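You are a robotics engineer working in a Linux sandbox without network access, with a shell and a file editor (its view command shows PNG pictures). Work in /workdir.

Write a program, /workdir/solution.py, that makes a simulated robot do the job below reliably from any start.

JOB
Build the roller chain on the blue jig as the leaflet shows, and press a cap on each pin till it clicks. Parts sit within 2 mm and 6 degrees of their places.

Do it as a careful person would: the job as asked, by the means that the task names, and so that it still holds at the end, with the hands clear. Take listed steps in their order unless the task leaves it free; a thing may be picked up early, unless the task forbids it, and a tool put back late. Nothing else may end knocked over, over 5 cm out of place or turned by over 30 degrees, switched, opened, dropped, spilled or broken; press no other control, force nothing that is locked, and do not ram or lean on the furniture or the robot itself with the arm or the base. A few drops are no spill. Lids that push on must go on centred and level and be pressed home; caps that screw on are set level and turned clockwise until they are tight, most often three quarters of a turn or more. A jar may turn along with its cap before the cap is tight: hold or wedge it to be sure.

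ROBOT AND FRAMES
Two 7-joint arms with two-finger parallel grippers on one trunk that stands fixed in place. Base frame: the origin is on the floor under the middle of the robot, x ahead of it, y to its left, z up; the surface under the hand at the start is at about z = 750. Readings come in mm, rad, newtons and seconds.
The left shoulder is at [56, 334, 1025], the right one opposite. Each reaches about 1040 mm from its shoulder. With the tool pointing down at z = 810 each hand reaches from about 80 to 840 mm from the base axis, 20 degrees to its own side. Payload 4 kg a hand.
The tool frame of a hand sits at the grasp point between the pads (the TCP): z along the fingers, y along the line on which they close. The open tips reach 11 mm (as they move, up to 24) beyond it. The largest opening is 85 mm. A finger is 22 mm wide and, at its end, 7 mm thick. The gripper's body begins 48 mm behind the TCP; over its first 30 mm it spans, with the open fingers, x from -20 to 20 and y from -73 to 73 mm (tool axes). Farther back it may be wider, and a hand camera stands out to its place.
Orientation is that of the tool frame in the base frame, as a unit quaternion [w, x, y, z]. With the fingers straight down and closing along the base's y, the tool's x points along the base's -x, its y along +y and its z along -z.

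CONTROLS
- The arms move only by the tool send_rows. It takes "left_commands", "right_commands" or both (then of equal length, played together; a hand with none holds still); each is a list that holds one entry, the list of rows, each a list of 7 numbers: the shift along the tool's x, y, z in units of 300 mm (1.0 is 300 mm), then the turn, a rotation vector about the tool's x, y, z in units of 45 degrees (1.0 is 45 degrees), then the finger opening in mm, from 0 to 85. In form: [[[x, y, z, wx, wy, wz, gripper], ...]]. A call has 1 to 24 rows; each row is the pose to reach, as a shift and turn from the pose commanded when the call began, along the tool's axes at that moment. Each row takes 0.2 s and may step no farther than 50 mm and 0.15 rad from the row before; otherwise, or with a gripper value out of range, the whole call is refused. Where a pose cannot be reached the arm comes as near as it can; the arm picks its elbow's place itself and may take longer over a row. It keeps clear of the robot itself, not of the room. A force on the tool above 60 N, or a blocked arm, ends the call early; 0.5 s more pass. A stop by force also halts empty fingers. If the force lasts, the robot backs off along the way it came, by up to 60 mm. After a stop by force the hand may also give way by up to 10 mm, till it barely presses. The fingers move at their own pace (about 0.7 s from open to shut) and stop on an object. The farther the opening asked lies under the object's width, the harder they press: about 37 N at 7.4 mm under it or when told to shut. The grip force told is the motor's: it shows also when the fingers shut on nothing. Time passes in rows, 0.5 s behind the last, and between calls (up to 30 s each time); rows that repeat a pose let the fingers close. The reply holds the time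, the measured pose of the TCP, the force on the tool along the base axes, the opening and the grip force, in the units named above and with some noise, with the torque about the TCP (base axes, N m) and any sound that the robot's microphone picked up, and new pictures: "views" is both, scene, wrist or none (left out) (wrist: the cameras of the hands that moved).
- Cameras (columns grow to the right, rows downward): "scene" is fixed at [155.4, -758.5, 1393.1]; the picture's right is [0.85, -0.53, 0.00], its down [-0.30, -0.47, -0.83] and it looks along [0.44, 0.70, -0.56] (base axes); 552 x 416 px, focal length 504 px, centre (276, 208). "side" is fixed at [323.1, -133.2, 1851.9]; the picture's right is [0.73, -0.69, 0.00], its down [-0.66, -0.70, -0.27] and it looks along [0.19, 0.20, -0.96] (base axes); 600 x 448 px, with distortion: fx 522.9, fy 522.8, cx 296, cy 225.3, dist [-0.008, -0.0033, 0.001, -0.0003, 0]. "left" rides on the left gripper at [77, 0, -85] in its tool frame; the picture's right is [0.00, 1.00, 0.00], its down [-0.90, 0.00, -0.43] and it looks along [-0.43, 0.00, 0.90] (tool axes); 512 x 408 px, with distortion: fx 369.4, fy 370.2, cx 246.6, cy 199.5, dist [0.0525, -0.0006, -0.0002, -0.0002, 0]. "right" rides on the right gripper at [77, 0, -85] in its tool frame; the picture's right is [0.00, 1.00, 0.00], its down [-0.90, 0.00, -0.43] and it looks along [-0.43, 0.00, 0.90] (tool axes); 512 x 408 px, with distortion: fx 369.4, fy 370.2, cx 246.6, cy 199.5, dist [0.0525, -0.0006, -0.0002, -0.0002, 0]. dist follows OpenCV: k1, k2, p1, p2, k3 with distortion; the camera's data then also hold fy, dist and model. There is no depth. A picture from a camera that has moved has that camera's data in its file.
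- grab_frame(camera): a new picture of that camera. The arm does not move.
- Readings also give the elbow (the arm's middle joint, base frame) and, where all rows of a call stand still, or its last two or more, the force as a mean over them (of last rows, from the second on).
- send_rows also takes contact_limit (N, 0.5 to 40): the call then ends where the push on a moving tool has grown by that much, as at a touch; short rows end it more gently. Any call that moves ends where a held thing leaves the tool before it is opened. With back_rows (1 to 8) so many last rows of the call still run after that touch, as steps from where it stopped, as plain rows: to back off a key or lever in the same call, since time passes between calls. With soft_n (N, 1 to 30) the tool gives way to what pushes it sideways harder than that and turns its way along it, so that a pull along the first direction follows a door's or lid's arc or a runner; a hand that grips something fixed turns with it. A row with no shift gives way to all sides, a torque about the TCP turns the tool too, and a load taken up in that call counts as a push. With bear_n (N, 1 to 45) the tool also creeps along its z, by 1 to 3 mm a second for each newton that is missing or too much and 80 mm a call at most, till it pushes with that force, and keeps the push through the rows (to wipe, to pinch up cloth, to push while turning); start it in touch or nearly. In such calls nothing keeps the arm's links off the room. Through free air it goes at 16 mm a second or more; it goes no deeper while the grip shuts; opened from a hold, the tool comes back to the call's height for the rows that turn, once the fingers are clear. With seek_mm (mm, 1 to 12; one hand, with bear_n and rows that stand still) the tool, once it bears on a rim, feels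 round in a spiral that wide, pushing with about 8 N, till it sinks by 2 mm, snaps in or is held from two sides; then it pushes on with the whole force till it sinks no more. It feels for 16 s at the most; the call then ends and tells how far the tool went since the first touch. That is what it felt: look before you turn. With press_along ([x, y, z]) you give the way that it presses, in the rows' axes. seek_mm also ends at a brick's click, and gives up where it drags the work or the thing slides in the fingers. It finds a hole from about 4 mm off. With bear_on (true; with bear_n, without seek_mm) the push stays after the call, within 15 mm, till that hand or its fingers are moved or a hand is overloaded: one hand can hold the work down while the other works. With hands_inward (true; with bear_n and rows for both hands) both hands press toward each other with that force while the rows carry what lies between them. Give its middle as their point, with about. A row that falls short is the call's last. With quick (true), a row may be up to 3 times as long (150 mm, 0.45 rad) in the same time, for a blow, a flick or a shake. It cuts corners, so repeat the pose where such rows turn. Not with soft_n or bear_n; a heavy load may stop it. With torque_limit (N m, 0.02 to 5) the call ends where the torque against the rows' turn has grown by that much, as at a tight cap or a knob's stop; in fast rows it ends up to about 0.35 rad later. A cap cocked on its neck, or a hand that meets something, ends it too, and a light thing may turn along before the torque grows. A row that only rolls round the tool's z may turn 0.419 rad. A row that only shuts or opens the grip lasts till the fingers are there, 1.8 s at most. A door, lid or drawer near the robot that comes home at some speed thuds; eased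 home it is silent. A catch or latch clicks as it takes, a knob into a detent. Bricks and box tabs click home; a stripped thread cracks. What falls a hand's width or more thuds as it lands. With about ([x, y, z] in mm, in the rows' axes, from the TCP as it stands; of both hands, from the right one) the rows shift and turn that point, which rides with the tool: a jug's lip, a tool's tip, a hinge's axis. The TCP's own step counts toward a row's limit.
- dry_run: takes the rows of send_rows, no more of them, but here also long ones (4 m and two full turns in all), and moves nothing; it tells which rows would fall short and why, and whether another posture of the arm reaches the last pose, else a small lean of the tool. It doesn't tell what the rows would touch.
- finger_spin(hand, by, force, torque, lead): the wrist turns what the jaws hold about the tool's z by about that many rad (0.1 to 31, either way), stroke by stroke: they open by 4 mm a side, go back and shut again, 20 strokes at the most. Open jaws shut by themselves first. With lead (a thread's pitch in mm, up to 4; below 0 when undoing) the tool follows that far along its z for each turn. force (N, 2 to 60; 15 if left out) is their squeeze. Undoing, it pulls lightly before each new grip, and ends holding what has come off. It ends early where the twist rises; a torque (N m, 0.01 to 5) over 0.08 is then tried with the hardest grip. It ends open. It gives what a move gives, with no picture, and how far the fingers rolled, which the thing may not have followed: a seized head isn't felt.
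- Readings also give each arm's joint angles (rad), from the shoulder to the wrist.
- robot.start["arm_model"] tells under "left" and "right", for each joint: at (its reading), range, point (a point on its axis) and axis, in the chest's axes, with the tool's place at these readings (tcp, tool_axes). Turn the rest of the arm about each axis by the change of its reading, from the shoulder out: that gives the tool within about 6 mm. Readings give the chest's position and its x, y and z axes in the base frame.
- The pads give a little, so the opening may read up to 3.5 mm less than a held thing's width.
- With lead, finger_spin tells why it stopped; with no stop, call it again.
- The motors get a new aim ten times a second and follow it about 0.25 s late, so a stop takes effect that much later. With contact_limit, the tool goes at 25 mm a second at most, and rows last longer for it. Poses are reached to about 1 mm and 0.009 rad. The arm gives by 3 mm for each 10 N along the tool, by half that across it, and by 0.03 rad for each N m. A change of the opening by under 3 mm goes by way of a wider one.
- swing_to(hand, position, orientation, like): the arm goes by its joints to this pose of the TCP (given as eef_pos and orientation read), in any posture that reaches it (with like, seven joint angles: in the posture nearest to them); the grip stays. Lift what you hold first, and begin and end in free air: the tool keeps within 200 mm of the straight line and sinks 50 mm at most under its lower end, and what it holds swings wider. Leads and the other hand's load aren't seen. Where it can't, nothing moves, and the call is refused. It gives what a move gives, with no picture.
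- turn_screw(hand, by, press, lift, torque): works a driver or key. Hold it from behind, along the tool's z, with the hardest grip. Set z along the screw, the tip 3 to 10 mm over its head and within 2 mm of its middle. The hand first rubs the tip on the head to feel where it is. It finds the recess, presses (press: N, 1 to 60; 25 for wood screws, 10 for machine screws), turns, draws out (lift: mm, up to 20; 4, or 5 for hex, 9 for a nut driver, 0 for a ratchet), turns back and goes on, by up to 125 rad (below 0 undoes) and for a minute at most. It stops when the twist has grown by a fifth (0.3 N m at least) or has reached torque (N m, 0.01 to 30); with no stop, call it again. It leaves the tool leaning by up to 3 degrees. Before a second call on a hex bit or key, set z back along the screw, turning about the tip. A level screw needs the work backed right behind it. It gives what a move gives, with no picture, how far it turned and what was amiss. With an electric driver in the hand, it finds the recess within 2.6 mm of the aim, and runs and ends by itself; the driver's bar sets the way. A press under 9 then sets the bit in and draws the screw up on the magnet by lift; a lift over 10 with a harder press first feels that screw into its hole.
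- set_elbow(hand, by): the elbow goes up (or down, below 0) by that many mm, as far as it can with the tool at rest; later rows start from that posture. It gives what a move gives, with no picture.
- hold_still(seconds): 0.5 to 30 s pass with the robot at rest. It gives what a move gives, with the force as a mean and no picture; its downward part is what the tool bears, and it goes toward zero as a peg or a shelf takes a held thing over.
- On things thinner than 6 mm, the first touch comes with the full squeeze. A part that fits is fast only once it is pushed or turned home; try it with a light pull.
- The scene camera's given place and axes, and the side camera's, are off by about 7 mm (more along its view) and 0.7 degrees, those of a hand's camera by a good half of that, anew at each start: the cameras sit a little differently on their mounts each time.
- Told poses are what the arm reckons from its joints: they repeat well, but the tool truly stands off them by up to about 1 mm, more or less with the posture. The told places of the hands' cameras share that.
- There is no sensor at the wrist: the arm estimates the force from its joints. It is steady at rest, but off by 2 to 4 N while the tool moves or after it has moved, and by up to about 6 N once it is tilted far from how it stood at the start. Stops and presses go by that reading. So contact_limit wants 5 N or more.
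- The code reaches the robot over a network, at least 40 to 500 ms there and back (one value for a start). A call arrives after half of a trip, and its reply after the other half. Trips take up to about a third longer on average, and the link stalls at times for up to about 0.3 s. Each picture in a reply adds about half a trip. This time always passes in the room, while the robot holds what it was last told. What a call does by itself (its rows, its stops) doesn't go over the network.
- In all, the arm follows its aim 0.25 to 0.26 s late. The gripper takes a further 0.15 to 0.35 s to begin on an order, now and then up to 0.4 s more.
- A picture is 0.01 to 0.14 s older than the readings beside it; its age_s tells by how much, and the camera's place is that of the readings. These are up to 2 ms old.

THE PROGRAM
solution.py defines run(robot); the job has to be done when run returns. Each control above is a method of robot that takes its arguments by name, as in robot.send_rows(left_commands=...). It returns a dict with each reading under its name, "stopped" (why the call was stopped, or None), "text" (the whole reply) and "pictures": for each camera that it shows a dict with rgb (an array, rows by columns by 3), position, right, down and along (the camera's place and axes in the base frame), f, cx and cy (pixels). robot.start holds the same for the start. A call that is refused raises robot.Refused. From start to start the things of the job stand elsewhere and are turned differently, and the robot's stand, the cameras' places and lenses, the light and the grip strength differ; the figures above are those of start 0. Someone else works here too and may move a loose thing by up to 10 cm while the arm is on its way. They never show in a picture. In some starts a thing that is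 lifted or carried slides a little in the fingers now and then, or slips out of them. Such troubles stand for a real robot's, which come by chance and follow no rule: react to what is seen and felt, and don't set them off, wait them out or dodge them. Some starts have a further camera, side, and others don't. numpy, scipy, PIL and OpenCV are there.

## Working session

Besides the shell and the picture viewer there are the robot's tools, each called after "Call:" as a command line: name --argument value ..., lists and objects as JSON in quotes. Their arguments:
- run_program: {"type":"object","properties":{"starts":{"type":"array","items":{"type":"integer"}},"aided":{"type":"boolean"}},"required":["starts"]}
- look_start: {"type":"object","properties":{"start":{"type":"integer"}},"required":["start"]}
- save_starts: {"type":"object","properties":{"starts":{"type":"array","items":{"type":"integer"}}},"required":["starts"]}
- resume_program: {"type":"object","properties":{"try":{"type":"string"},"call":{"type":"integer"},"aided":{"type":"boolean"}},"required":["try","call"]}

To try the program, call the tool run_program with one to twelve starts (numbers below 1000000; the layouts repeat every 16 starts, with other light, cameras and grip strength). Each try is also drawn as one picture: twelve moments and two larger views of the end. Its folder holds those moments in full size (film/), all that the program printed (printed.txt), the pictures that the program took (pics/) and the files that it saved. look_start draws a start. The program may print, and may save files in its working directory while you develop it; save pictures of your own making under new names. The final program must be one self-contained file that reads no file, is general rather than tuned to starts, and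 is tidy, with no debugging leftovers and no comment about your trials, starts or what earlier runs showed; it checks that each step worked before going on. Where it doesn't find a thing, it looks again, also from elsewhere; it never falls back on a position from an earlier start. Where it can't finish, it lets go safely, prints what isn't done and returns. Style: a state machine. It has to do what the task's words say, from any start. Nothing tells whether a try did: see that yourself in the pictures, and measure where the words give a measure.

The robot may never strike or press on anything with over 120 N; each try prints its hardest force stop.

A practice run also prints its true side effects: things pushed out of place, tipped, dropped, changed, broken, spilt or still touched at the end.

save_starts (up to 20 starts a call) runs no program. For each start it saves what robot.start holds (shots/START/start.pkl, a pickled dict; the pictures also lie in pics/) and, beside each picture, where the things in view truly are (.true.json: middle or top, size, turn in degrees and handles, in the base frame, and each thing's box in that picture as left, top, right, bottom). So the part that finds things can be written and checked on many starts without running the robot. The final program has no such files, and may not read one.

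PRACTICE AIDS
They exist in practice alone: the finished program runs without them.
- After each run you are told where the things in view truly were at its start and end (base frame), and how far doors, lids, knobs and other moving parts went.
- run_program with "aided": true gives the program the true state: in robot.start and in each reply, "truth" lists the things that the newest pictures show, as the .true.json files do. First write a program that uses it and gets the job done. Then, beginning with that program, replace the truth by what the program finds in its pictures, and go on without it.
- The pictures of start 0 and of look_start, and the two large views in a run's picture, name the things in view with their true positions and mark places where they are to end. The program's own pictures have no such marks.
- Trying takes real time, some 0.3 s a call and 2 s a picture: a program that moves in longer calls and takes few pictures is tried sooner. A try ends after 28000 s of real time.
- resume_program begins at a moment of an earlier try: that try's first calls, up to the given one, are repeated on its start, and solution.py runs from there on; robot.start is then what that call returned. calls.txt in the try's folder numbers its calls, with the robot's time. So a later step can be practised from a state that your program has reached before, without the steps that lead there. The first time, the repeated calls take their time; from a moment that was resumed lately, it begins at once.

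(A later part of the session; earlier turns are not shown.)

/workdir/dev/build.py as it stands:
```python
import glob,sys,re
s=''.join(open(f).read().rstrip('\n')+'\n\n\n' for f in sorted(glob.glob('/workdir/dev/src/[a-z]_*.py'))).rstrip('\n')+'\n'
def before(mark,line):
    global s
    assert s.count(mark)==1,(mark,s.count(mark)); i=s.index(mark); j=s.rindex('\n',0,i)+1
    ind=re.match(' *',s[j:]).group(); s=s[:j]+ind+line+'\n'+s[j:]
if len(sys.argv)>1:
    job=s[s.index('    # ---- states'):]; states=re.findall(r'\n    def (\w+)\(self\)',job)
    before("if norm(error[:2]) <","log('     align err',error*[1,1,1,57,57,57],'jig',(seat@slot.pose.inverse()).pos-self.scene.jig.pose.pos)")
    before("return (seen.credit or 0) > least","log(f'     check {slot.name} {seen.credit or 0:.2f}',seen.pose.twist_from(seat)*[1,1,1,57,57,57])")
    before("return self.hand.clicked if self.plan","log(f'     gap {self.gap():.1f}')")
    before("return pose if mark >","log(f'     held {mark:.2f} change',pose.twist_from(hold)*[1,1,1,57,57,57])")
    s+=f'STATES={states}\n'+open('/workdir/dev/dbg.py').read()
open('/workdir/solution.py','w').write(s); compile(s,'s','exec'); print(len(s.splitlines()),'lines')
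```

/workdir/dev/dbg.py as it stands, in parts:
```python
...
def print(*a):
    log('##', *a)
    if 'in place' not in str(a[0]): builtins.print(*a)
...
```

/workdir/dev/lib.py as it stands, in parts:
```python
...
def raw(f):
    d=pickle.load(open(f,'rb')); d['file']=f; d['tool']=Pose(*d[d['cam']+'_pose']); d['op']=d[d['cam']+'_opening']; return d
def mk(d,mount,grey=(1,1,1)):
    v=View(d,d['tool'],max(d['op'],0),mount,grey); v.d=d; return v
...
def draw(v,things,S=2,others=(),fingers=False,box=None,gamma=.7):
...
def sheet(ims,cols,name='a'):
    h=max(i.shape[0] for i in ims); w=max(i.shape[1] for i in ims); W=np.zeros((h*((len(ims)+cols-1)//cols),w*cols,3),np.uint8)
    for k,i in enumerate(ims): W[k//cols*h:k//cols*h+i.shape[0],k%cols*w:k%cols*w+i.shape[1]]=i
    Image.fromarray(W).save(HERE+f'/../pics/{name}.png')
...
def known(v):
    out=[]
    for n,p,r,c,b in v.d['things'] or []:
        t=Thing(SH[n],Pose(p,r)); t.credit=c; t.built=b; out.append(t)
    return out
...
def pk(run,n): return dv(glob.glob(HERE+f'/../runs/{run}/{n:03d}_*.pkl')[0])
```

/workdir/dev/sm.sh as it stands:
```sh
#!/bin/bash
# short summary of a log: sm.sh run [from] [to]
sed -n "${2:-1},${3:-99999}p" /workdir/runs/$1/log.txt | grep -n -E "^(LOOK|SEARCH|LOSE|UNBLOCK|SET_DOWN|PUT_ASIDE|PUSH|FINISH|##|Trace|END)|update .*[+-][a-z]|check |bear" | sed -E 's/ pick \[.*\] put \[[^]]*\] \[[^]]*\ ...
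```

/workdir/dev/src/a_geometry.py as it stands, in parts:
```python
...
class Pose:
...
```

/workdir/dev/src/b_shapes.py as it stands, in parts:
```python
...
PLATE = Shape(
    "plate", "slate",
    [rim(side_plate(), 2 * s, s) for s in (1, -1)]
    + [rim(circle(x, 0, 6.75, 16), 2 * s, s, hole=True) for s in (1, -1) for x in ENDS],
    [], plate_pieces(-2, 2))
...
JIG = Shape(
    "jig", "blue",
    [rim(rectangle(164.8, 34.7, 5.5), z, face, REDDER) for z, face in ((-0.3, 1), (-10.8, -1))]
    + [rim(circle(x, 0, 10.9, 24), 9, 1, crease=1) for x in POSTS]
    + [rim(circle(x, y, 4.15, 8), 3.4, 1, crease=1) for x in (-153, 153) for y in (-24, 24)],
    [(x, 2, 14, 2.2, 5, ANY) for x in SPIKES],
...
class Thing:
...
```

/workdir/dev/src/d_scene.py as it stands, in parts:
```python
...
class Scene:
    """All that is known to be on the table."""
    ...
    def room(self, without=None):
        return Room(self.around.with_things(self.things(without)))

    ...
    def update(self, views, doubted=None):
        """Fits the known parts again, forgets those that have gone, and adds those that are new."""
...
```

```bash
cd /workdir; cat dev/src/g_job.py
```

```text
# ---------------------------------------------------------------- the job

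# Poses for looking over the table with the left hand (x, y, z, yaw, lean); the right hand mirrors them.
SURVEYS = [[(400, 390, 1050, 15, 0), (400, 130, 1050, 0, 0), (620, 130, 1020, 0, 10), (620, 390, 1020, 15, 10),
            (560, 470, 1020, 75, 0)],
           [(420, 400, 1020, 170, -24), (420, 130, 1020, 150, -24), (640, 130, 1020, 160, -24),
            (640, 400, 1020, 180, -24)]]
# Spots to look at in a search, and for each round of it the camera's distance and its yaws to choose from.
SEARCH_SPOTS = np.array(box((380, 580, 780), range(-500, 501, 200), [TABLE]))
SEARCH_ROUNDS = [(290, (-30, 0, 30)), (240, (150, 180, -150)), (240, (60, 90, 120)), (240, (-60, -90, -120))]
MOST_TRIES, MOST_SETBACKS = 90, 8


def held_pose(view, shape, hold):
    """A held part's pose in the tool frame: as gripped, unless it has clearly slid. None where it isn't made out."""
    def match(guess, shifts, turns):
        part = Thing(shape, view.tool @ guess)
        fit([view], [part], stiffness(shifts, turns, view.tool.rot), (8, 5, 3, 2, 2), anchor=view.tool @ hold)
        return Outline(view, part).agreement(), view.tool.inverse() @ part.pose

    mark, pose = match(hold, [2, 0.8, 0.15], [0.4, 0.5, 1.5])
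    if mark < 0.66:
        guesses = [hold.nudged(np.r_[x, 0, z, angle * DEG * Y])
                   for x, z, angle in product((-5, 0, 5), (-3, 3), (-15, -7, 0, 7, 15))]
        better, slid = max((match(guess, [3, 0.8, 2], [1, 5, 1.5]) for guess in guesses), key=itemgetter(0))
        if better > max(mark + 0.12, 0.45) and 2.5 < slid.distance(pose, 30) < 18:
            mark, pose = better, slid
    return pose if mark > 0.3 else None


class Job:
    """A state machine: each state is a method that returns the next state."""

    def __init__(self, robot):
        self.hands = [Hand(robot, "left"), Hand(robot, "right")]
        self.hand = self.scene = self.plan = self.hold = self.seat = None
        self.surveys, self.to_search, self.failed_picks = [], [], []
        self.tries, self.attempts, self.pushed = 0, 0, False
        self.setbacks = Counter()

    def run(self):
        state = self.survey
        while state:
            try:
                state = state()
            except Dropped:
                state = self.lose
            except Blocked:
                state = self.unblock

    # ---- helpers

    def room(self):
        return self.scene.room() if self.scene else Room(Relief(Relief().heights + 200))

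    def use(self, hand):
        """Makes this the working hand, with the other one out of its way."""
        for other in self.hands:
            if other is not hand and other.misses(other.home, 20):
                self.hand = other
                other.travel(other.home, self.room())
        self.hand = hand

    def view_from(self, hand, pose):
        self.use(hand)
        hand.travel(pose, self.room())
        hand.open(OPEN)
        return hand.view()

    def view_of(self, spot, distance, yaws, hands):
        """A view of the spot by the hand that gets one most easily, or None."""
        room = self.room()
        options = [(hand.strain(pose) + 3 * (hand is not self.hand), hand, pose) for hand in hands
                   for pose in [room.viewpoint(hand, spot, distance, yaws)] if pose]
        with suppress(Blocked):
            return self.view_from(*min(options, key=itemgetter(0))[1:]) if options else None

    def open_slots(self):
        """The empty slots of the leaflet's first step that isn't done."""
        steps = ([slot for slot in step if slot not in self.scene.built] for step in STEPS)
        return next(filter(None, steps), [])

    def in_the_way(self, part):
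        corners = self.scene.jig.pose.local(part.pose(part.shape.solids.corners))
        return (abs(corners[:, :2]) < [145, 32]).all(1).any()

    def plan_for(self, part):
        if part not in self.scene.loose or self.setbacks[part] >= MOST_SETBACKS:
            return None
        slots = [slot for slot in self.open_slots() if slot.shape is part.shape]
        return Planner(self.scene, part, slots, self.failed_picks).best(self.hands)

    def plan_search(self, middle, first=()):
        """Lines up the views of a search: the given spots first, then outward from the middle, round by round."""
        spots = [*first, *sorted(SEARCH_SPOTS, key=lambda spot: norm(spot - middle))]
        self.to_search = [(spot, distance, yaws) for distance, yaws in SEARCH_ROUNDS for spot in spots]

    def jig_in(self, view, held):
        """The jig's pose as this view shows it, which takes out what is left of the arm's and camera's errors."""
        chain = [copy(thing) for thing in (self.scene.jig, *self.scene.built.values())]
        fit([view], chain, stiffness([1.5, 1.5, 0.7], [0.15, 0.15, 0.3]), (6, 4, 3, 2, 2), [*self.scene.loose, held])
        return chain[0].pose

    def gap(self):
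        """How far the held part stands above its seat."""
        return (self.hand.pose @ self.hold).pos[2] - self.seat.pos[2]

    def is_home(self):
        return self.hand.clicked if self.plan.part.shape is CAP else self.gap() < 2.5

    def let_go(self):
        """Lets go of the part where it is, and counts it as loose again."""
        part = self.plan.part
        part.pose = self.hand.pose @ self.hold
        if part.shape not in ROUND and part.pose.rot[2, 2] < 0:
            part.pose = part.pose @ Pose(rot=spin(np.pi * X))
        self.scene.loose.append(part)
        self.hand.open(min(self.plan.width + 12, OPEN))
        self.hand.rise(45)

    def count_in(self, slot):
        part = Thing(slot.shape, self.scene.jig.pose @ slot.pose)
        self.scene.loose = [other for other in self.scene.loose if other.shape is not part.shape or not overlap(part, other)]
        self.scene.built[slot] = part
        self.plan_search(part.pose.pos)
        print(f"{slot.name} is in place")

    # ---- states

    def survey(self):
        """Looks over the table until it has found the jig."""
        for poses in SURVEYS:
            for hand, (x, y, z, yaw, lean) in product(self.hands, poses):
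                with suppress(Blocked):
                    pose = Pose([x, y * hand.side, z], tool_rot(yaw * hand.side * DEG, lean * DEG))
                    self.surveys.append((hand, self.view_from(hand, pose)))
            for hand in self.hands:
                hand.grey = table_grey([view for owner, view in self.surveys if owner is hand])
            views = [hand.renewed(view) for hand, view in self.surveys]
            guess = next(patches(views, JIG), None)
            if guess:
                self.scene = Scene(Thing(JIG, guess), views)
                return self.calibrate
        print("The jig was not found.")
        return self.finish

    def calibrate(self):
        """Calibrates both cameras on the jig, and then finds the parts in the survey's views."""
        seen, jig = list(self.surveys), self.scene.jig.pose
        for hand in self.hands[::-1]:
            for along, distance, yaws in ((-30, 290, (90, 75)), (30, 210, (150, 180)), (0, 250, (-90, -120)),
                                          (60, 170, (-150, 180))):
                view = self.view_of(jig.pos + along * hand.side * Y, distance, np.multiply(yaws, hand.side), [hand])
                seen += [(hand, view)] if view else []
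        by_hand = [[hand.renewed(view) for owner, view in seen if owner is hand] for hand in self.hands]
        mounts, jig, counts = calibrate(by_hand, [hand.mount for hand in self.hands], jig)
        if min(counts) < 2:
            print("The jig does not show well enough to both cameras.")
            return self.finish
        for hand, mount in zip(self.hands, mounts):
            hand.mount = mount
        views = [hand.renewed(view) for hand, view in self.surveys]
        self.scene = Scene(Thing(JIG, jig), views)
        self.scene.update(views)
        self.plan_search(jig.pos)
        return self.choose

    def choose(self):
        """Picks the next part to move: first what lies in the chain's way, then what the leaflet asks for."""
        slots = self.open_slots()
        if not slots or self.tries > MOST_TRIES:
            return self.finish
        wanted = [part for part in self.scene.loose if part.shape is slots[0].shape or self.in_the_way(part)]
        wanted.sort(key=lambda part: (self.setbacks[part] // 2, not self.in_the_way(part), part.credit < SURE,
                                      -abs(part.pose.pos[1])))
        self.plan = next(filter(None, map(self.plan_for, wanted)), None)
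        return self.look if self.plan else self.search

    def search(self):
        """Looks at one place after the other until a part of the wanted kind turns up."""
        slots, known = self.open_slots(), list(self.scene.loose)
        while self.to_search:
            view = self.view_of(*self.to_search.pop(0), self.hands)
            if view:
                self.scene.update([view])
                for slot in slots:
                    if slot.shape is not CAP and self.scene.seated(slot, [view], SURE):
                        self.count_in(slot)
                        return self.choose
                if any(part.shape is slots[0].shape and part not in known for part in self.scene.loose):
                    return self.choose
        print(f"No {slots[0].shape.name} was found that the hands can take.")
        return self.finish

    def look(self):
        """Takes two close looks at the part, and plans the grip from them."""
        hand, part, pick = self.plan.hand, self.plan.part, self.plan.pick
        self.tries += 1
        room = self.room()
        beside = min((room.cleared(pick @ Pose([0, y, -100])) for y in (-70, 70)), key=hand.strain)
        views = [self.view_from(hand, pose) for pose in (beside, room.cleared(pick @ Pose(-75 * Z)))
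                 if hand.strain(pose) < np.inf]
        self.scene.update(views, part)
        self.plan = self.plan_for(part)
        if self.plan and self.plan.hand is hand and part.credit > LIKELY and norm(self.plan.pick.pos - pick.pos) < 25:
            return self.grasp
        self.setbacks[part] += 1
        return self.choose

    def grasp(self):
        """Closes the fingers on the part, and checks by their opening that they hold it."""
        hand, part, pick = self.hand, self.plan.part, self.plan.pick
        room = self.room()
        hand.open(self.plan.opening)
        hand.travel(pick.raised(room.lack(pick, [0, hand.grip]) + 5), room)
        touched = hand.lower(pick)
        if hand.pose.pos[2] < pick.pos[2] + 3:
            if touched:
                hand.move(hand.pose.raised(1.2))
            tool = hand.pose
            hand.open(0)
            if abs(hand.opening - self.plan.width) < 3.5:
                hand.held_width, self.hold, self.attempts = hand.opening, tool.inverse() @ part.pose, 0
                self.hold.pos[1] = 0
                self.scene.loose.remove(part)
                return self.carry
            hand.open(self.plan.opening)
        hand.rise(50)
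        self.failed_picks.append(pick)
        self.setbacks[part] += 1
        return self.look if self.setbacks[part] < MOST_SETBACKS else self.choose

    def carry(self):
        slot, load = self.plan.slot, self.hold(wire(self.plan.part.shape.solids.pieces, 10))
        self.hand.travel(self.plan.put.raised(slot.entry + 22 if slot else 22), self.room(), load)
        return self.align if slot else self.set_down

    def put_aside(self):
        """Gives up this grip: the part goes to a free spot on the table, or else back to where it was."""
        hand, plan = self.hand, self.plan
        self.setbacks[plan.part] += 1
        planner = Planner(self.scene, Thing(plan.part.shape, hand.pose @ self.hold), [], [])
        put = next(planner.puts(hand, hand.pose, self.hold, plan.width, 200), None)
        self.plan = plan._replace(put=put[2] if put else plan.pick, slot=None)
        return self.carry

    def set_down(self):
        """Stands the part on the table, the right way up as far as the fingers let it."""
        hand, part = self.hand, self.plan.part
        self.hold = held_pose(hand.view(), part.shape, self.hold) or self.hold
        now = hand.pose @ self.hold
        goal = Pose([*now.pos[:2], TABLE]) @ settled(part.shape, now.rot)[0] @ self.hold.inverse()
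        hand.move(goal.raised(self.room().lack(goal, [hand.opening]) + 10))
        hand.lower(goal.raised(-8), 6)
        self.let_go()
        self.setbacks[part] += 1
        self.plan = self.plan_for(part)
        return self.look if self.plan else self.choose

    def align(self):
        """Brings the part just over its place, by views that show both the part and the jig."""
        hand, slot, room = self.hand, self.plan.slot, self.room()
        for _ in range(5):
            view = hand.view()
            hold = held_pose(view, slot.shape, self.hold)
            if not hold:
                return self.put_aside
            self.hold, now = hold, hand.pose @ hold
            seat = self.jig_in(view, Thing(slot.shape, now)) @ slot.pose
            heading = seat.rot.T @ now.rot[:, 0]
            yaw = np.arctan2(heading[1], heading[0])
            self.seat = seat @ Pose(rot=spin((yaw if slot.shape in ROUND else np.pi * round(yaw / np.pi)) * Z))
            put = self.seat @ hold.inverse()
            if hand.strain(put) == np.inf or room.lack(put, [hand.opening]) > 4:
                return self.put_aside
            error = self.seat.raised(slot.entry + 5).twist_from(now)
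            if norm(error[:2]) < 1.2 and abs(error[2]) < 3 and norm(error[3:]) < 2 * DEG:
                return self.insert
            hand.move(put.raised(slot.entry + 5))
        return self.put_aside

    def insert(self):
        """Lowers the part into its place; where it comes down on a rim, the hand feels for the hole."""
        hand, entry, put = self.hand, self.plan.slot.entry, self.seat @ self.hold.inverse()
        hand.clicked = self.pushed = False
        self.attempts += 1
        hand.move(put.raised(entry + 3))
        hand.lower(put.raised(-6))
        if not self.is_home():
            hand.press(6, seek_mm=1 + 2 * self.attempts)
        if not self.is_home():
            hand.lower(hand.pose.raised(-self.gap() - 6), 12)
        if self.is_home() or self.gap() < max(entry - 6, 2.5):
            self.let_go()
            return self.check
        if 2.5 < abs(entry - self.gap()) < 8:
            self.hold = hand.pose.inverse() @ (hand.pose @ self.hold).raised(entry - self.gap())
        hand.rise(10)
        return self.align if self.attempts < 3 else self.put_aside

    def check(self):
        """Looks whether the part sits in its place."""
        hand, part, slot = self.hand, self.plan.part, self.plan.slot
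        hand.open(OPEN)
        view = hand.view()
        seated = self.scene.seated(slot, [view], LIKELY, part)
        if seated and (hand.clicked or part.shape is not CAP):
            self.scene.loose.remove(part)
            self.count_in(slot)
        elif not self.pushed and (seated or part.shape is not CAP):
            return self.push
        else:
            self.setbacks[part] += 1
            self.scene.update([view], part)
        return self.choose

    def push(self):
        """Presses a part that is on its pins, but not home, with the shut finger tips."""
        hand, part = self.hand, self.plan.part
        self.pushed = True
        over = hand.pose
        home = Pose(self.seat.pos + (part.shape.height / 2 + tip_reach(0)) * Z, tool_rot(tool_angles(over.rot)[0]))
        hand.open(0)
        hand.move(home.raised(max(part.pose.pos[2] - self.seat.pos[2], 0) + 12))
        hand.lower(home.raised(-6), 20 if part.shape is CAP else 8)
        hand.rise(30)
        hand.move(over)
        return self.check

    def lose(self):
        """The part has slipped out: the search for it begins where it was last held."""
        print(f"A {self.plan.part.shape.name} slipped out of the fingers.")
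        lost_at = np.r_[self.hand.pose.pos[:2], TABLE]
        self.hand.rise(20)
        self.plan_search(lost_at, [lost_at, np.r_[self.plan.pick.pos[:2], TABLE]])
        for _ in range(2):
            view = self.view_of(*self.to_search.pop(0), self.hands)
            self.scene.update([view] if view else [])
            if self.scene.count(self.plan.part.shape) >= sum(slot.shape is self.plan.part.shape for slot in SLOTS):
                break
        return self.choose

    def unblock(self):
        """The arm fell short, so that way of gripping the part is avoided from now on."""
        self.tries += 1
        if self.tries > MOST_TRIES or not self.plan:
            return self.finish
        self.failed_picks.append(self.plan.pick)
        self.setbacks[self.plan.part] += 1
        return self.put_aside if self.hand.held_width else self.choose

    def finish(self):
        """Leaves both hands empty and clear, and says what is not done."""
        for hand in self.hands:
            with suppress(Blocked, Dropped):
                if hand.held_width:
                    hand.lower(hand.pose.raised(TABLE - hand.pose.pos[2]), 6)
                    hand.open(min(hand.opening + 12, OPEN))
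                hand.travel(hand.home, self.room())
        missing = [slot.name for slot in SLOTS if not self.scene or slot not in self.scene.built]
        print("Not done: " + ", ".join(missing) if missing else "The chain is built and all four caps have clicked.")
        return None


def run(robot):
    Job(robot).run()
```

```bash
cd /workdir/dev; export OMP_NUM_THREADS=1 OPENBLAS_NUM_THREADS=1; cat > t30.py <<'E'
from lib import *
ims=[]
for n in (249,251,270,272,282,284):
    v=pk('014_start0',n); th=[t for t in known(v) if t.shape is PLATE and not t.built]
    ims.append(draw(v,th,1))
sheet(ims,3)
E
python3 t30.py; python3 build.py dev
```

```text
1575 lines
```

View /workdir/pics/a.png

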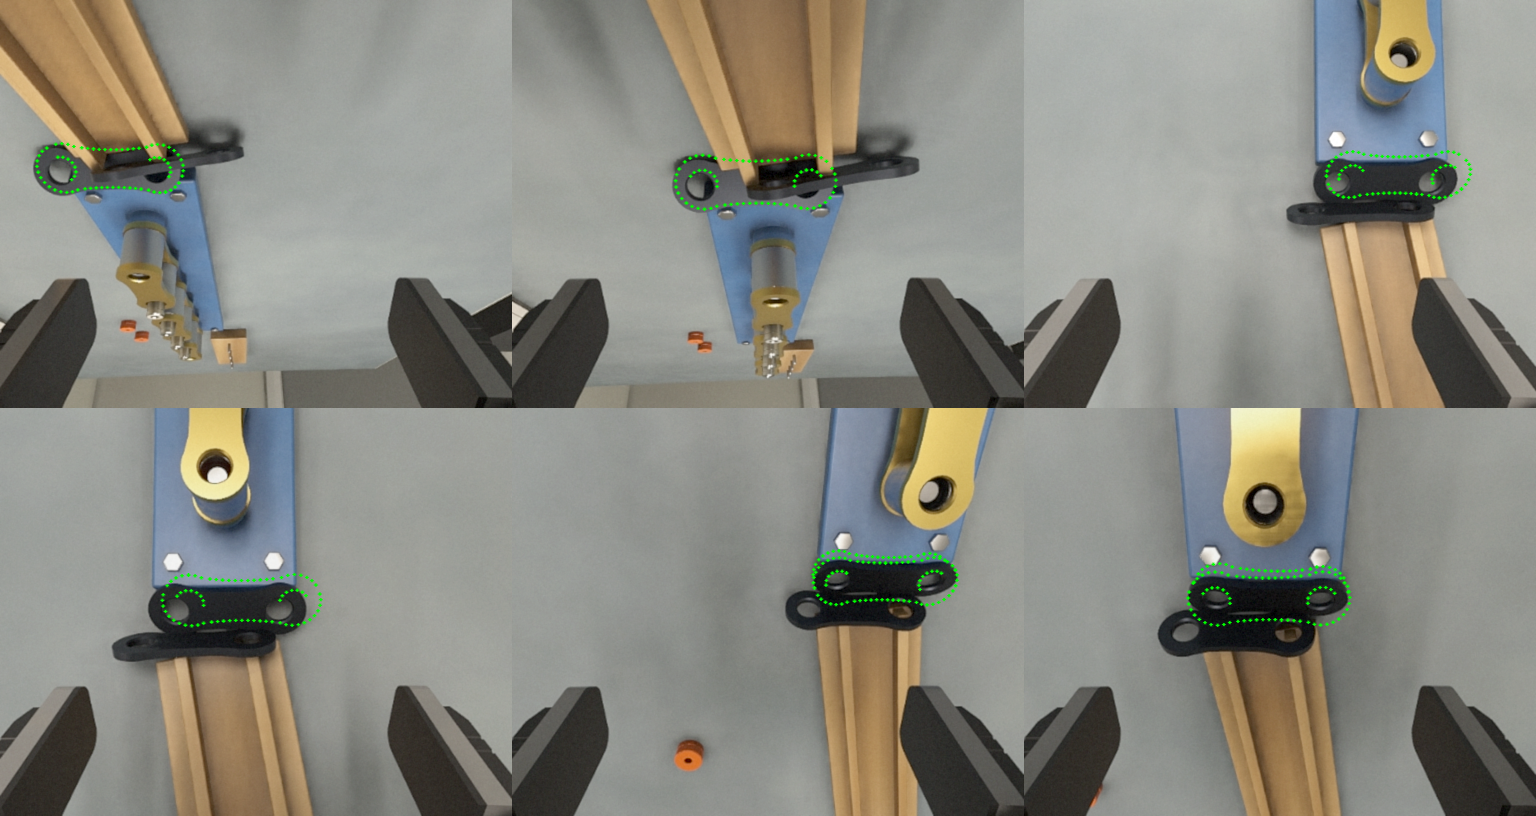

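Call:
run_program --starts '[7,8,9,11,13,14,16,17,18,19,20,21]' --aided true

```text
start 7: the program ran to its end; ended at 617 s after 316 calls; force stops 0; side effects: none; picture: runs/015_start7/film.png
truly, at the start (base frame, mm): chain pin middle [547.0, 236.0, 774.0], turned -116.0 degrees; outer plate middle [538.0, -218.0, 770.0], turned 21.0 degrees; chain pin middle [707.0, 146.0, 774.0], turned -72.0 degrees; outer plate middle [557.0, -269.0, 770.0], turned 21.0 degrees; chain pin middle [586.0, 76.0, 774.0], turned -39.0 degrees; outer plate middle [576.0, -319.0, 770.0], turned 21.0 degrees; chain pin middle [509.0, 90.0, 774.0], turned -157.0 degrees; outer plate middle [595.0, -370.0, 770.0], turned 21.0 degrees; roller link middle [763.0, 414.0, 765.0], turned -8.0 degrees; roller link middle [684.0, 349.0, 765.0], turned 100.0 degrees; roller link middle [736.0, 247.0, 765.0], turned 123.0 degrees; retaining cap middle [738.0, -93.0, 755.0], turned -131.0 degrees; retaining cap middle [537.0, 29.0, 755.0], turned -74.0 degrees; retaining cap middle [582.0, -92.0, 755.0], turned 138.0 degrees; retaining cap middle [740.0, -6.0, 755.0], turned -75.0 degrees; pin stand middle [600.0, 260.0, 763.0], turned -90.0 degrees
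truly, at the end (base frame, mm): chain pin middle [640.0, 35.0, 786.0], turned -116.0 degrees; outer plate middle [640.0, 10.0, 803.0], turned 90.0 degrees; chain pin middle [640.0, -15.0, 786.0], turned -72.0 degrees; outer plate middle [640.0, -90.0, 803.0], turned 90.0 degrees; chain pin middle [640.0, -65.0, 786.0], turned -38.0 degrees; outer plate middle [640.0, 10.0, 768.0], turned 90.0 degrees; chain pin middle [640.0, -115.0, 786.0], turned -156.0 degrees; outer plate middle [640.0, -90.0, 768.0], turned 90.0 degrees; roller link middle [640.0, 60.0, 786.0], turned -90.0 degrees; roller link middle [640.0, -40.0, 786.0], turned 90.0 degrees; roller link middle [640.0, -140.0, 786.0], turned 90.0 degrees; retaining cap middle [640.0, -115.0, 811.0], turned -131.0 degrees; retaining cap middle [640.0, 35.0, 811.0], turned -75.0 degrees; retaining cap middle [640.0, -65.0, 811.0], turned 138.0 degrees; retaining cap middle [640.0, -15.0, 811.0], turned -82.0 degrees; vee block middle [400.0, -700.0, 771.0], turned 0.0 degrees
The chain is built and all four caps have clicked.

start 8: the simulator could not run this start; take another

start 9: the simulator could not run this start; take another

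start 11: the program did not end by itself; ended at 70 s after 39 calls; force stops 0; side effects: none; picture: runs/015_start11/film.png
truly, at the start (base frame, mm): chain pin middle [685.0, 348.0, 774.0], turned -108.0 degrees; outer plate middle [650.0, -316.0, 770.0], turned 15.0 degrees; chain pin middle [631.0, -22.0, 786.0], turned 87.0 degrees; outer plate middle [664.0, -369.0, 770.0], turned 15.0 degrees; chain pin middle [542.0, 163.0, 774.0], turned 99.0 degrees; outer plate middle [678.0, -421.0, 770.0], turned 15.0 degrees; chain pin middle [801.0, -50.0, 774.0], turned 6.0 degrees; outer plate middle [692.0, -473.0, 770.0], turned 15.0 degrees; roller link middle [761.0, 159.0, 765.0], turned -45.0 degrees; roller link middle [537.0, -23.0, 765.0], turned -69.0 degrees; roller link middle [687.0, 157.0, 765.0], turned 94.0 degrees; retaining cap middle [755.0, -76.0, 755.0], turned -39.0 degrees; retaining cap middle [584.0, -297.0, 755.0], turned -82.0 degrees; retaining cap middle [720.0, -258.0, 755.0], turned -51.0 degrees; retaining cap middle [486.0, -347.0, 755.0], turned -129.0 degrees; pin stand middle [600.0, 210.0, 763.0], turned -90.0 degrees
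truly, at the end (base frame, mm): chain pin middle [685.0, 348.0, 774.0], turned -108.0 degrees; outer plate middle [650.0, -316.0, 770.0], turned 15.0 degrees; chain pin middle [631.0, -22.0, 786.0], turned 87.0 degrees; outer plate middle [664.0, -369.0, 770.0], turned 15.0 degrees; chain pin middle [542.0, 163.0, 774.0], turned 99.0 degrees; outer plate middle [678.0, -421.0, 770.0], turned 15.0 degrees; chain pin middle [801.0, -50.0, 774.0], turned 6.0 degrees; outer plate middle [692.0, -473.0, 770.0], turned 15.0 degrees; roller link middle [761.0, 159.0, 765.0], turned -45.0 degrees; roller link middle [537.0, -23.0, 765.0], turned -69.0 degrees; roller link middle [687.0, 157.0, 765.0], turned 94.0 degrees; retaining cap middle [755.0, -76.0, 755.0], turned -39.0 degrees; retaining cap middle [584.0, -297.0, 755.0], turned -82.0 degrees; retaining cap middle [720.0, -258.0, 755.0], turned -51.0 degrees; retaining cap middle [486.0, -347.0, 755.0], turned -129.0 degrees; pin stand middle [600.0, 210.0, 763.0], turned -90.0 degrees

start 13: the simulator could not run this start; take another

start 14: the simulator could not run this start; take another

start 16: the simulator could not run this start; take another

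start 17: the program ran to its end; ended at 688 s after 367 calls; force stops 0; side effects: none; picture: runs/015_start17/film.png
truly, at the start (base frame, mm): chain pin middle [664.0, -72.0, 786.0], turned -141.0 degrees; outer plate middle [644.0, -309.0, 770.0], turned -6.0 degrees; chain pin middle [733.0, 326.0, 774.0], turned -42.0 degrees; outer plate middle [638.0, -363.0, 770.0], turned -6.0 degrees; chain pin middle [716.0, -124.0, 757.0], turned 100.0 degrees; outer plate middle [632.0, -416.0, 770.0], turned -6.0 degrees; chain pin middle [806.0, 243.0, 774.0], turned -179.0 degrees; outer plate middle [626.0, -470.0, 770.0], turned -6.0 degrees; roller link middle [498.0, -24.0, 765.0], turned 15.0 degrees; roller link middle [680.0, 161.0, 765.0], turned 103.0 degrees; roller link middle [839.0, 156.0, 765.0], turned -132.0 degrees; retaining cap middle [772.0, -281.0, 755.0], turned -68.0 degrees; retaining cap middle [719.0, -451.0, 755.0], turned -106.0 degrees; retaining cap middle [510.0, -526.0, 755.0], turned -107.0 degrees; retaining cap middle [492.0, -231.0, 755.0], turned 42.0 degrees; pin stand middle [600.0, 210.0, 763.0], turned -90.0 degrees
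truly, at the end (base frame, mm): chain pin middle [640.0, -15.0, 786.0], turned -141.0 degrees; outer plate middle [640.0, -140.0, 803.0], turned 90.0 degrees; chain pin middle [640.0, -65.0, 786.0], turned -72.0 degrees; outer plate middle [640.0, -39.0, 803.0], turned 90.0 degrees; chain pin middle [640.0, -165.0, 786.0], turned 53.0 degrees; outer plate middle [640.0, -40.0, 768.0], turned 90.0 degrees; chain pin middle [640.0, -115.0, 786.0], turned 151.0 degrees; outer plate middle [640.0, -139.0, 768.0], turned 90.0 degrees; roller link middle [640.0, -189.0, 786.0], turned 90.0 degrees; roller link middle [640.0, 11.0, 786.0], turned 90.0 degrees; roller link middle [640.0, -89.0, 786.0], turned -90.0 degrees; retaining cap middle [640.0, -15.0, 811.0], turned -66.0 degrees; retaining cap middle [640.0, -115.0, 811.0], turned -106.0 degrees; retaining cap middle [640.0, -65.0, 811.0], turned 42.0 degrees; plate rest middle [635.0, -389.0, 759.0], turned -96.0 degrees; vee block middle [400.0, -750.0, 771.0], turned 0.0 degrees
The chain is built and all four caps have clicked.

start 18: the program ran to its end; ended at 791 s after 371 calls; force stops 0; side effects: none; picture: runs/015_start18/film.png
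truly, at the start (base frame, mm): chain pin middle [429.0, 170.0, 774.0], turned -145.0 degrees; outer plate middle [620.0, -270.0, 770.0], turned -25.0 degrees; chain pin middle [520.0, 208.0, 788.0], turned -43.0 degrees; outer plate middle [596.0, -319.0, 770.0], turned -25.0 degrees; chain pin middle [535.0, 354.0, 774.0], turned -43.0 degrees; outer plate middle [573.0, -368.0, 770.0], turned -25.0 degrees; chain pin middle [403.0, -108.0, 774.0], turned -137.0 degrees; outer plate middle [550.0, -417.0, 770.0], turned -25.0 degrees; roller link middle [574.0, 133.0, 765.0], turned 90.0 degrees; roller link middle [663.0, 211.0, 765.0], turned 136.0 degrees; roller link middle [417.0, -25.0, 765.0], turned 167.0 degrees; retaining cap middle [622.0, -499.0, 755.0], turned -155.0 degrees; retaining cap middle [612.0, -176.0, 755.0], turned 31.0 degrees; retaining cap middle [482.0, -433.0, 755.0], turned 129.0 degrees; retaining cap middle [468.0, -154.0, 755.0], turned 15.0 degrees; pin stand middle [502.0, 221.0, 763.0], turned -88.0 degrees
truly, at the end (base frame, mm): chain pin middle [540.0, -115.0, 786.0], turned -144.0 degrees; outer plate middle [540.0, -140.0, 803.0], turned 90.0 degrees; chain pin middle [540.0, -65.0, 786.0], turned -38.0 degrees; chain pin middle [540.0, -15.0, 786.0], turned -42.0 degrees; outer plate middle [540.0, -40.0, 768.0], turned 90.0 degrees; chain pin middle [540.0, -165.0, 786.0], turned -136.0 degrees; outer plate middle [540.0, -140.0, 768.0], turned 90.0 degrees; roller link middle [540.0, -190.0, 786.0], turned 90.0 degrees; roller link middle [540.0, -89.0, 786.0], turned 90.0 degrees; roller link middle [540.0, 11.0, 786.0], turned 90.0 degrees; retaining cap middle [540.0, -165.0, 811.0], turned -156.0 degrees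; retaining cap middle [540.0, -65.0, 811.0], turned 58.0 degrees; retaining cap middle [540.0, -115.0, 811.0], turned 130.0 degrees; retaining cap middle [540.0, -15.0, 811.0], turned 14.0 degrees; plate rest middle [586.0, -345.0, 759.0], turned -115.0 degrees; pin stand middle [502.0, 221.0, 763.0], turned -88.0 degrees
A plate slipped out of the fingers.
A plate slipped out of the fingers.
The chain is built and all four caps have clicked.

start 19: the simulator could not run this start; take another

start 20: the program ran to its end; ended at 690 s after 333 calls; force stops 0; side effects: none; picture: runs/015_start20/film.png
truly, at the start (base frame, mm): chain pin middle [691.0, 96.0, 774.0], turned -7.0 degrees; outer plate middle [513.0, -307.0, 770.0], turned -33.0 degrees; chain pin middle [683.0, 216.0, 774.0], turned -19.0 degrees; outer plate middle [483.0, -352.0, 770.0], turned -33.0 degrees; chain pin middle [419.0, -45.0, 774.0], turned -50.0 degrees; outer plate middle [453.0, -397.0, 770.0], turned -33.0 degrees; chain pin middle [560.0, 294.0, 774.0], turned -179.0 degrees; outer plate middle [424.0, -442.0, 770.0], turned -33.0 degrees; roller link middle [632.0, 323.0, 765.0], turned 40.0 degrees; roller link middle [605.0, 58.0, 765.0], turned -108.0 degrees; roller link middle [582.0, 215.0, 765.0], turned 107.0 degrees; retaining cap middle [701.0, -226.0, 755.0], turned 178.0 degrees; retaining cap middle [710.0, -118.0, 755.0], turned -86.0 degrees; retaining cap middle [629.0, -118.0, 755.0], turned 95.0 degrees; retaining cap middle [475.0, -18.0, 755.0], turned 93.0 degrees; pin stand middle [500.0, 260.0, 763.0], turned -90.0 degrees
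truly, at the end (base frame, mm): chain pin middle [540.0, -15.0, 786.0], turned -7.0 degrees; outer plate middle [540.0, -90.0, 803.0], turned 90.0 degrees; chain pin middle [540.0, -65.0, 786.0], turned -20.0 degrees; outer plate middle [540.0, 10.0, 803.0], turned 90.0 degrees; chain pin middle [540.0, -115.0, 786.0], turned -51.0 degrees; outer plate middle [540.0, 10.0, 768.0], turned 90.0 degrees; chain pin middle [540.0, 35.0, 786.0], turned -179.0 degrees; outer plate middle [540.0, -90.0, 768.0], turned 90.0 degrees; roller link middle [540.0, -40.0, 786.0], turned -90.0 degrees; roller link middle [540.0, -139.0, 786.0], turned -90.0 degrees; roller link middle [540.0, 61.0, 786.0], turned 90.0 degrees; retaining cap middle [540.0, 35.0, 811.0], turned 167.0 degrees; retaining cap middle [540.0, -15.0, 811.0], turned -86.0 degrees; retaining cap middle [540.0, -115.0, 811.0], turned 92.0 degrees; retaining cap middle [540.0, -65.0, 811.0], turned 72.0 degrees; plate rest middle [468.0, -374.0, 759.0], turned -123.0 degrees
The chain is built and all four caps have clicked.

start 21: the simulator could not run this start; take another
```

```bash
cd /workdir; ls runs | tail -12; ls runs/015_start11 | head -40 | tr '\n' ' '; echo; cat runs/015_start11/printed.txt | tail -5; tail -5 runs/015_start11/log.txt | cut -c1-200; tail -3 runs/015_start11/calls.txt | cut -c1-200; free -m; df -h /workdir | tail -1; du -sh runs; for s in 7 17 18 20; do grep END runs/015_start$s/log.txt; done
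```

```text
015_start11
015_start13
015_start14
015_start16
015_start17
015_start18
015_start19
015_start20
015_start21
015_start7
015_start8
015_start9
003_survey.pkl 005_survey.pkl 007_survey.pkl 009_survey.pkl 011_survey.pkl 014_survey.pkl 016_survey.pkl 018_survey.pkl 020_survey.pkl 022_survey.pkl 024_calibrate.pkl 026_calibrate.pkl 028_calibrate.pkl 030_calibrate.pkl 033_calibrate.pkl 035_calibrate.pkl 037_calibrate.pkl 039_calibrate.pkl calls.txt film film.png log.txt pics printed.txt solution.py 
  35 pic
  36 t65 send l [634.1 -26.2 901.1] [-90.  24.   0.] op85.2 F[0 2 1]   
  37 pic
  38 t69 send l [597.7 -32.6 833.2] [-180.  -12.   -0.] op85.2 F[0 1 0]   
  39 pic
37 65.0 s grab_frame
38 69.3 s send_rows
39 69.5 s grab_frame
               total        used        free      shared  buff/cache   available
Mem:            3984         319        3722          13         134        3665
Swap:              0           0           0
/dev/vda        252G  4.1G   78G   5% /
2.7G	runs
END 287.346433834
END 311.656004594
END 324.269234042
END 285.076357536
```

```bash
cd /workdir; W=130 dev/sm.sh 015_start18 | grep -v -E "check |bear" | head -70
```

```text
42: update 26.1s +link[417. -26. 766.]t0c0.64 +link[574. 132. 765.]t0c0.58 +link[663. 211. 765.]t0c0.53 +cap[ 468. -154. 755.]t0c0
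44:LOOK pin[534. 353. 774.]t0c0.60 l pin 4 cost 0.0
81:## pin 4 is in place
83:LOOK pin[520. 208. 788.]t0c0.69 l pin 3 cost 0.0
88: update 7.1s +pin[429. 170. 774.]t0c0.58
117:## pin 3 is in place
119:LOOK pin[429. 170. 774.]t0c0.58 r pin 2 cost 0.0
153:## pin 2 is in place
155:LOOK pin[ 403. -108. 774.]t0c0.65 r pin 1 cost 0.0
188:## pin 1 is in place
190:LOOK plate[ 551. -416. 770.]t0c0.70 r lower plate 2 cost 0.3
203:LOSE 
204:## A plate slipped out of the fingers.
209: update 4.1s +plate[ 547. -419. 770.]t0c0.74
211:LOOK plate[ 547. -419. 770.]t0c0.74 r lower plate 2 cost 0.4
224:LOSE 
225:## A plate slipped out of the fingers.
230: update 3.8s +plate[ 541. -378. 768.]t21c0.72
232:LOOK plate[ 541. -378. 768.]t21c0.72 r None cost 20.5
246:LOOK plate[ 540. -378. 770.]t25c0.44 r None cost 22.8
251: update 5.7s -plate[ 543. -377. 770.]t0c0.22
253:LOOK plate[ 574. -369. 770.]t0c0.71 r lower plate 2 cost 0.5
258: update 7.4s +plate[ 507. -379. 756.]t7c0.82 +pin[ 581. -418. 764.]t94c0.52 +pin[ 582. -422. 776.]t94c0.44
286:## lower plate 2 is in place
288:LOOK plate[ 507. -379. 756.]t7c0.82 r lower plate 1 cost 0.6
322:## lower plate 1 is in place
324:LOOK link[417. -26. 766.]t0c0.58 l roller link 3 cost 0.3
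358:## roller link 3 is in place
360:LOOK link[663. 211. 765.]t0c0.53 l roller link 2 cost 0.3
393:## roller link 2 is in place
395:LOOK link[574. 132. 766.]t0c0.59 r roller link 1 cost 2.0
429:## roller link 1 is in place
431:LOOK plate[ 597. -320. 770.]t0c0.65 r upper plate 2 cost 0.4
436: update 9.8s -pin[ 581. -417. 764.]t94c0.01 -pin[ 587. -412. 776.]t94c0.00
464:## upper plate 2 is in place
466:LOOK plate[ 620. -272. 770.]t0c0.66 r upper plate 1 cost 0.5
499:## upper plate 1 is in place
501:LOOK cap[ 622. -500. 755.]t0c0.85 r cap 1 cost 0.0
534:## cap 1 is in place
536:LOOK cap[ 481. -432. 755.]t0c0.86 r cap 2 cost 0.0
569:## cap 2 is in place
571:LOOK cap[ 611. -176. 755.]t0c0.86 r cap 3 cost 0.0
610:PUSH 
621:## cap 3 is in place
623:LOOK cap[ 467. -153. 755.]t0c0.86 r cap 4 cost 0.0
656:## cap 4 is in place
658:FINISH 
661:## The chain is built and all four caps have clicked.
662:END 324.269234042
```

```bash
cd /workdir; for s in 8 9 13 14 16 19 21; do echo "$s: $(ls runs/015_start$s | wc -l) files; $(tail -1 runs/015_start$s/log.txt 2>/dev/null | cut -c1-100)"; done; dmesg 2>/dev/null | grep -i -E "oom|killed" | tail -8 | cut -c1-220; uptime; ls -la --time-style=full-iso runs/015_start*/log.txt | cut -c24-
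```

```text
8: 22 files;   39 pic
9: 22 files;   39 pic
13: 22 files;   39 pic
14: 22 files;   39 pic
16: 22 files; LOOK pin[544. 380. 774.]t0c0.56 l pick [543.9 380.  792.5] [-180.   -0.   -0.] put [639.9  85.5 804.
19: 22 files; LOOK pin[493. 343. 774.]t0c0.57 l pick [493.3 342.7 792.6] [180.   0.  -0.] put [589.7 -14.7 804.5] 
21: 22 files; LOOK pin[649. 103. 786.]t0c0.60 l pick [649.1 103.  805.9] [-165.   -0.   -0.] put [640.   84.6 805.
 17:10:24 up  7:25,  0 users,  load average: 0.00, 0.00, 0.55
t  1757 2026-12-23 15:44:50.321925750 +0000 runs/015_start11/log.txt
t  1750 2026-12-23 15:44:37.356301270 +0000 runs/015_start13/log.txt
t  1768 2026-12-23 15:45:09.390587678 +0000 runs/015_start14/log.txt
t  2355 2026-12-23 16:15:24.092358369 +0000 runs/015_start16/log.txt
t 34834 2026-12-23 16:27:54.998271786 +0000 runs/015_start17/log.txt
t 35913 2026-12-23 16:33:21.220206245 +0000 runs/015_start18/log.txt
t  2430 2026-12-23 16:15:30.144358556 +0000 runs/015_start19/log.txt
t 31481 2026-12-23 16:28:40.969672034 +0000 runs/015_start20/log.txt
t  2350 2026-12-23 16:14:57.864357558 +0000 runs/015_start21/log.txt
t 29731 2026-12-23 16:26:36.427445681 +0000 runs/015_start7/log.txt
t  1764 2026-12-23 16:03:15.874243494 +0000 runs/015_start8/log.txt
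t  1778 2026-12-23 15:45:09.477804145 +0000 runs/015_start9/log.txt
```

```bash
cd /workdir/dev; export OMP_NUM_THREADS=1 OPENBLAS_NUM_THREADS=1; cat > t31.py <<'E'
from lib import *
import resource,cProfile,pstats
def mem(t): print(t,resource.getrusage(resource.RUSAGE_SELF).ru_maxrss//1024,'MB',f'{time.process_time():.1f}s')
mem('import')
run=sys.argv[1]
late={}
for f in sorted(glob.glob(f'../runs/{run}/*_look.pkl')):
    d=raw(f); late.setdefault(d['cam'],(Pose(*d['mount']),d['grey'],d['things']))
    if len(late)==2: break
V=[mk(d,*late[d['cam']][:2]) for d in map(raw,sorted(glob.glob(f'../runs/{run}/*_survey.pkl')))]
j=[t for t in late['left'][2] if t[0]=='jig'][0]
mem('views')
pr=cProfile.Profile(); pr.enable()
S=Scene(Thing(JIG,Pose(j[1],j[2])),V); mem('scene')
S.update(V); mem('update')
S.room(); mem('room')
pr.disable(); pstats.Stats(pr).sort_stats('cumtime').print_stats(22)
print({k:(v.dtype,v.nbytes//1000) for k,v in V[0].__dict__.items() if isinstance(v,np.ndarray) and v.nbytes>1e4})
E
python3 t31.py 015_start18 | cut -c1-150 | grep -v '^$'
```

```text
import 96 MB 0.6s
views 102 MB 0.6s
scene 279 MB 2.0s
update 279 MB 30.1s
room 280 MB 30.2s
         12729060 function calls (12726540 primitive calls) in 29.684 seconds
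   Ordered by: cumulative time
   List reduced from 315 to 22 due to restriction <22>
   ncalls  tottime  percall  cumtime  percall filename:lineno(function)
        1    0.000    0.000   28.257   28.257 /workdir/dev/src/d_scene.py:232(update)
        4    0.032    0.008   28.253    7.063 /workdir/dev/src/d_scene.py:253(discover)
     2076    7.802    0.004   24.078    0.012 /workdir/dev/src/d_scene.py:31(matches)
    32424    2.451    0.000    7.710    0.000 /workdir/dev/src/b_shapes.py:55(edges)
       78    0.002    0.000    3.867    0.050 /workdir/dev/src/d_scene.py:212(refined)
      108    0.002    0.000    3.811    0.035 /workdir/dev/src/d_scene.py:116(fitted)
    74066    2.340    0.000    3.395    0.000 /workdir/dev/src/c_view.py:14(project)
   106167    0.052    0.000    3.073    0.000 {method 'clip' of 'numpy.ndarray' objects}
      280    0.100    0.000    2.675    0.010 /workdir/dev/src/c_view.py:164(fit)
    33851    0.431    0.000    2.417    0.000 /workdir/dev/src/c_view.py:24(locate)
    37551    1.726    0.000    2.275    0.000 /workdir/dev/src/a_geometry.py:116(blocks)
     2416    0.171    0.000    1.675    0.001 /workdir/dev/src/c_view.py:104(__init__)
   336396    1.582    0.000    1.582    0.000 {method 'reduce' of 'numpy.ufunc' objects}
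        1    0.001    0.001    1.382    1.382 /workdir/dev/src/d_scene.py:184(__init__)
      108    0.039    0.000    1.371    0.013 /workdir/dev/src/d_scene.py:96(credit)
     1688    0.044    0.000    0.970    0.001 /workdir/dev/src/c_view.py:140(equations)
{'rgb': (dtype('uint8'), 626), 'tone': (dtype('float32'), 2506), 'light': (dtype('float32'), 2506), 'slopes': (dtype('float32'), 6684), 'finger_mask':
```

```bash
cd /workdir; sed -n 190,252p runs/015_start18/log.txt | grep -v " pic" | cut -c1-210; echo; for r in runs/01[2345]_start*; do n=$(grep -c "^LOSE" $r/log.txt); [ $n -gt 0 ] && echo "$r" && grep -B6 "^LOSE" $r/log.txt | grep -E "GRASP|left the tool" | cut -c1-200; done
```

```text
  116 t242 send r [ 521.3 -480.7  889.8] [154.  -0.  -0.] op85.1 F[ 1 -1 -1]   
  118 t244 send r [ 551.2 -415.4  864.4] [154.   0.   0.] op85.1 F[ 0 -1 -1]   
     update 6.2s
  120 t253 send r [ 550.8 -415.2  864.4] [155.   0.   0.] op35.5 F[ 0 -1 -2]   
  121 t254 send r [ 550.4 -417.4  802.3] [154.   0.   0.] op35.5 F[ 0 -1  2]   
  122 t256 send r [ 550.4 -417.8  790.4] [155.   0.   0.] op35.5 F[ 0 -1  0] cont7  
  123 t257 send r [ 550.6 -417.8  790.7] [154.   0.   0.] op20.0 F[ 0 -1  0]   
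CARRY 
  124 t260 send r [ 548.8 -348.6  852.9] [175.  -0.  -0.] op0.0 F[ 1  0 -1]  stopped in row 8 (right hand): the held thing left the tool; the commanded pose is now the measured one 
LOSE 
## A plate slipped out of the fingers.
  125 t261 send r [ 548.2 -350.3  872.7] [175.  -0.  -0.] op0.0 F[ 0 -1 -2]   
  126 t266 send r [ 502.4 -379.5  933.5] [30. 12.  0.] op0.0 F[ 2  0 -1]   
  127 t268 send r [ 502.6 -379.3  933.6] [30. 12.  0.] op85.1 F[ 2  0 -2]   
     update 4.1s +plate[ 547. -419.  770.]t0c0.74
CHOOSE 
  129 t279 send r [ 516.4 -482.4  891. ] [155.   0.   0.] op85.1 F[ 1  1 -1]   
  131 t281 send r [ 547.8 -418.8  865. ] [154.   0.  -0.] op85.1 F[ 1 -1 -1]   
     update 6.8s
  133 t290 send r [ 547.3 -419.1  865.5] [154.  -0.  -0.] op36.3 F[ 1 -2 -1]   
  134 t292 send r [ 545.8 -419.5  801.7] [154.   0.   0.] op36.3 F[ 1 -1 -1]   
  135 t293 send r [ 546.6 -419.6  793.1] [155.   0.   0.] op36.3 F[1 0 0] cont7  
  136 t295 send r [ 546.5 -419.7  793. ] [155.  -0.  -0.] op20.0 F[1 0 0]   
CARRY 
  137 t297 send r [ 546.7 -373.4  853.4] [169.  -0.   0.] op0.0 F[ 1  0 -1]  stopped in row 7 (right hand): the held thing left the tool; the commanded pose is now the measured one 
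LOSE 
## A plate slipped out of the fingers.
  138 t298 send r [ 546.2 -375.   873.9] [168.  -0.   0.] op0.0 F[ 0 -1 -2]   
  139 t303 send r [ 499.5 -404.4  932.5] [30. 12. -0.] op0.0 F[ 0 -1 -1]   
  140 t305 send r [ 499.4 -404.2  932.6] [30. 12. -0.] op85.1 F[ 1 -1 -2]   
     update 3.8s +plate[ 541. -378.  768.]t21c0.72
CHOOSE 
  142 t315 send r [ 554.7 -367.8  906.6] [-164.    4.    4.] op85.1 F[ 1 -1  0]   
  143 t318 send r [ 573.3 -353.5  896.9] [-108.   15.   22.] op85.1 F[ 1  0 -1]   
  145 t320 send r [ 516.9 -348.1  850.1] [-108.   15.   22.] op85.1 F[ 1  0 -2]   
     update 6.8s
  147 t329 send r [ 536.1 -373.8  814.6] [-109.   14.   26.] op85.1 F[ 2 -1  0]   
  148 t331 send r [ 536.9 -374.3  784.9] [-109.   15.   26.] op85.1 F[ 1 -1 -1] cont7  
  149 t336 send r [ 536.8 -371.4  792. ] [-109.   15.   26.] op0.0 F[-2  3 12]   
  150 t339 send r [ 536.9 -372.1  791.2] [-109.   15.   26.] op84.7 F[ 2 -1 -1]   
  151 t340 send r [ 536.5 -374.5  834.6] [-109.   15.   26.] op84.7 F[ 2  0 -2]   
  152 t342 send r [ 536.7 -371.6  841.9] [-109.   15.   26.] op84.7 F[ 2 -1 -2]   
  153 t343 send r [ 564.8 -352.4  901.1] [-109.   14.   26.] op84.7 F[ 1  0 -3]   
  155 t345 send r [ 511.4 -346.9  849.9] [-109.   14.   26.] op84.7 F[ 2  0 -2]   
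     update 5.7s -plate[ 543. -377.  770.]t0c0.22
CHOOSE 

runs/013_start2
  130 t227 send r [ 568.1 -330.7  854. ] [174.   0.  -0.] op0.0 F[-1  0 -1]  stopped in row 8 (right hand): the held thing left the tool; the commanded pose is now the measured one 
  233 t396 send l [448.7 -10.4 852.6] [147.   0.  -0.] op0.0 F[0 1 2]  stopped in row 8 (left hand): the held thing left the tool; the commanded pose is now the measured one 
runs/014_start0
  121 t264 send r [ 646.  -133.4  853. ] [-114.    0.    0.] op0.0 F[0 1 0]  stopped in row 13 (right hand): the held thing left the tool; the commanded pose is now the measured one 
runs/015_start18
  124 t260 send r [ 548.8 -348.6  852.9] [175.  -0.  -0.] op0.0 F[ 1  0 -1]  stopped in row 8 (right hand): the held thing left the tool; the commanded pose is now the measured one 
  137 t297 send r [ 546.7 -373.4  853.4] [169.  -0.   0.] op0.0 F[ 1  0 -1]  stopped in row 7 (right hand): the held thing left the tool; the commanded pose is now the measured one 
```

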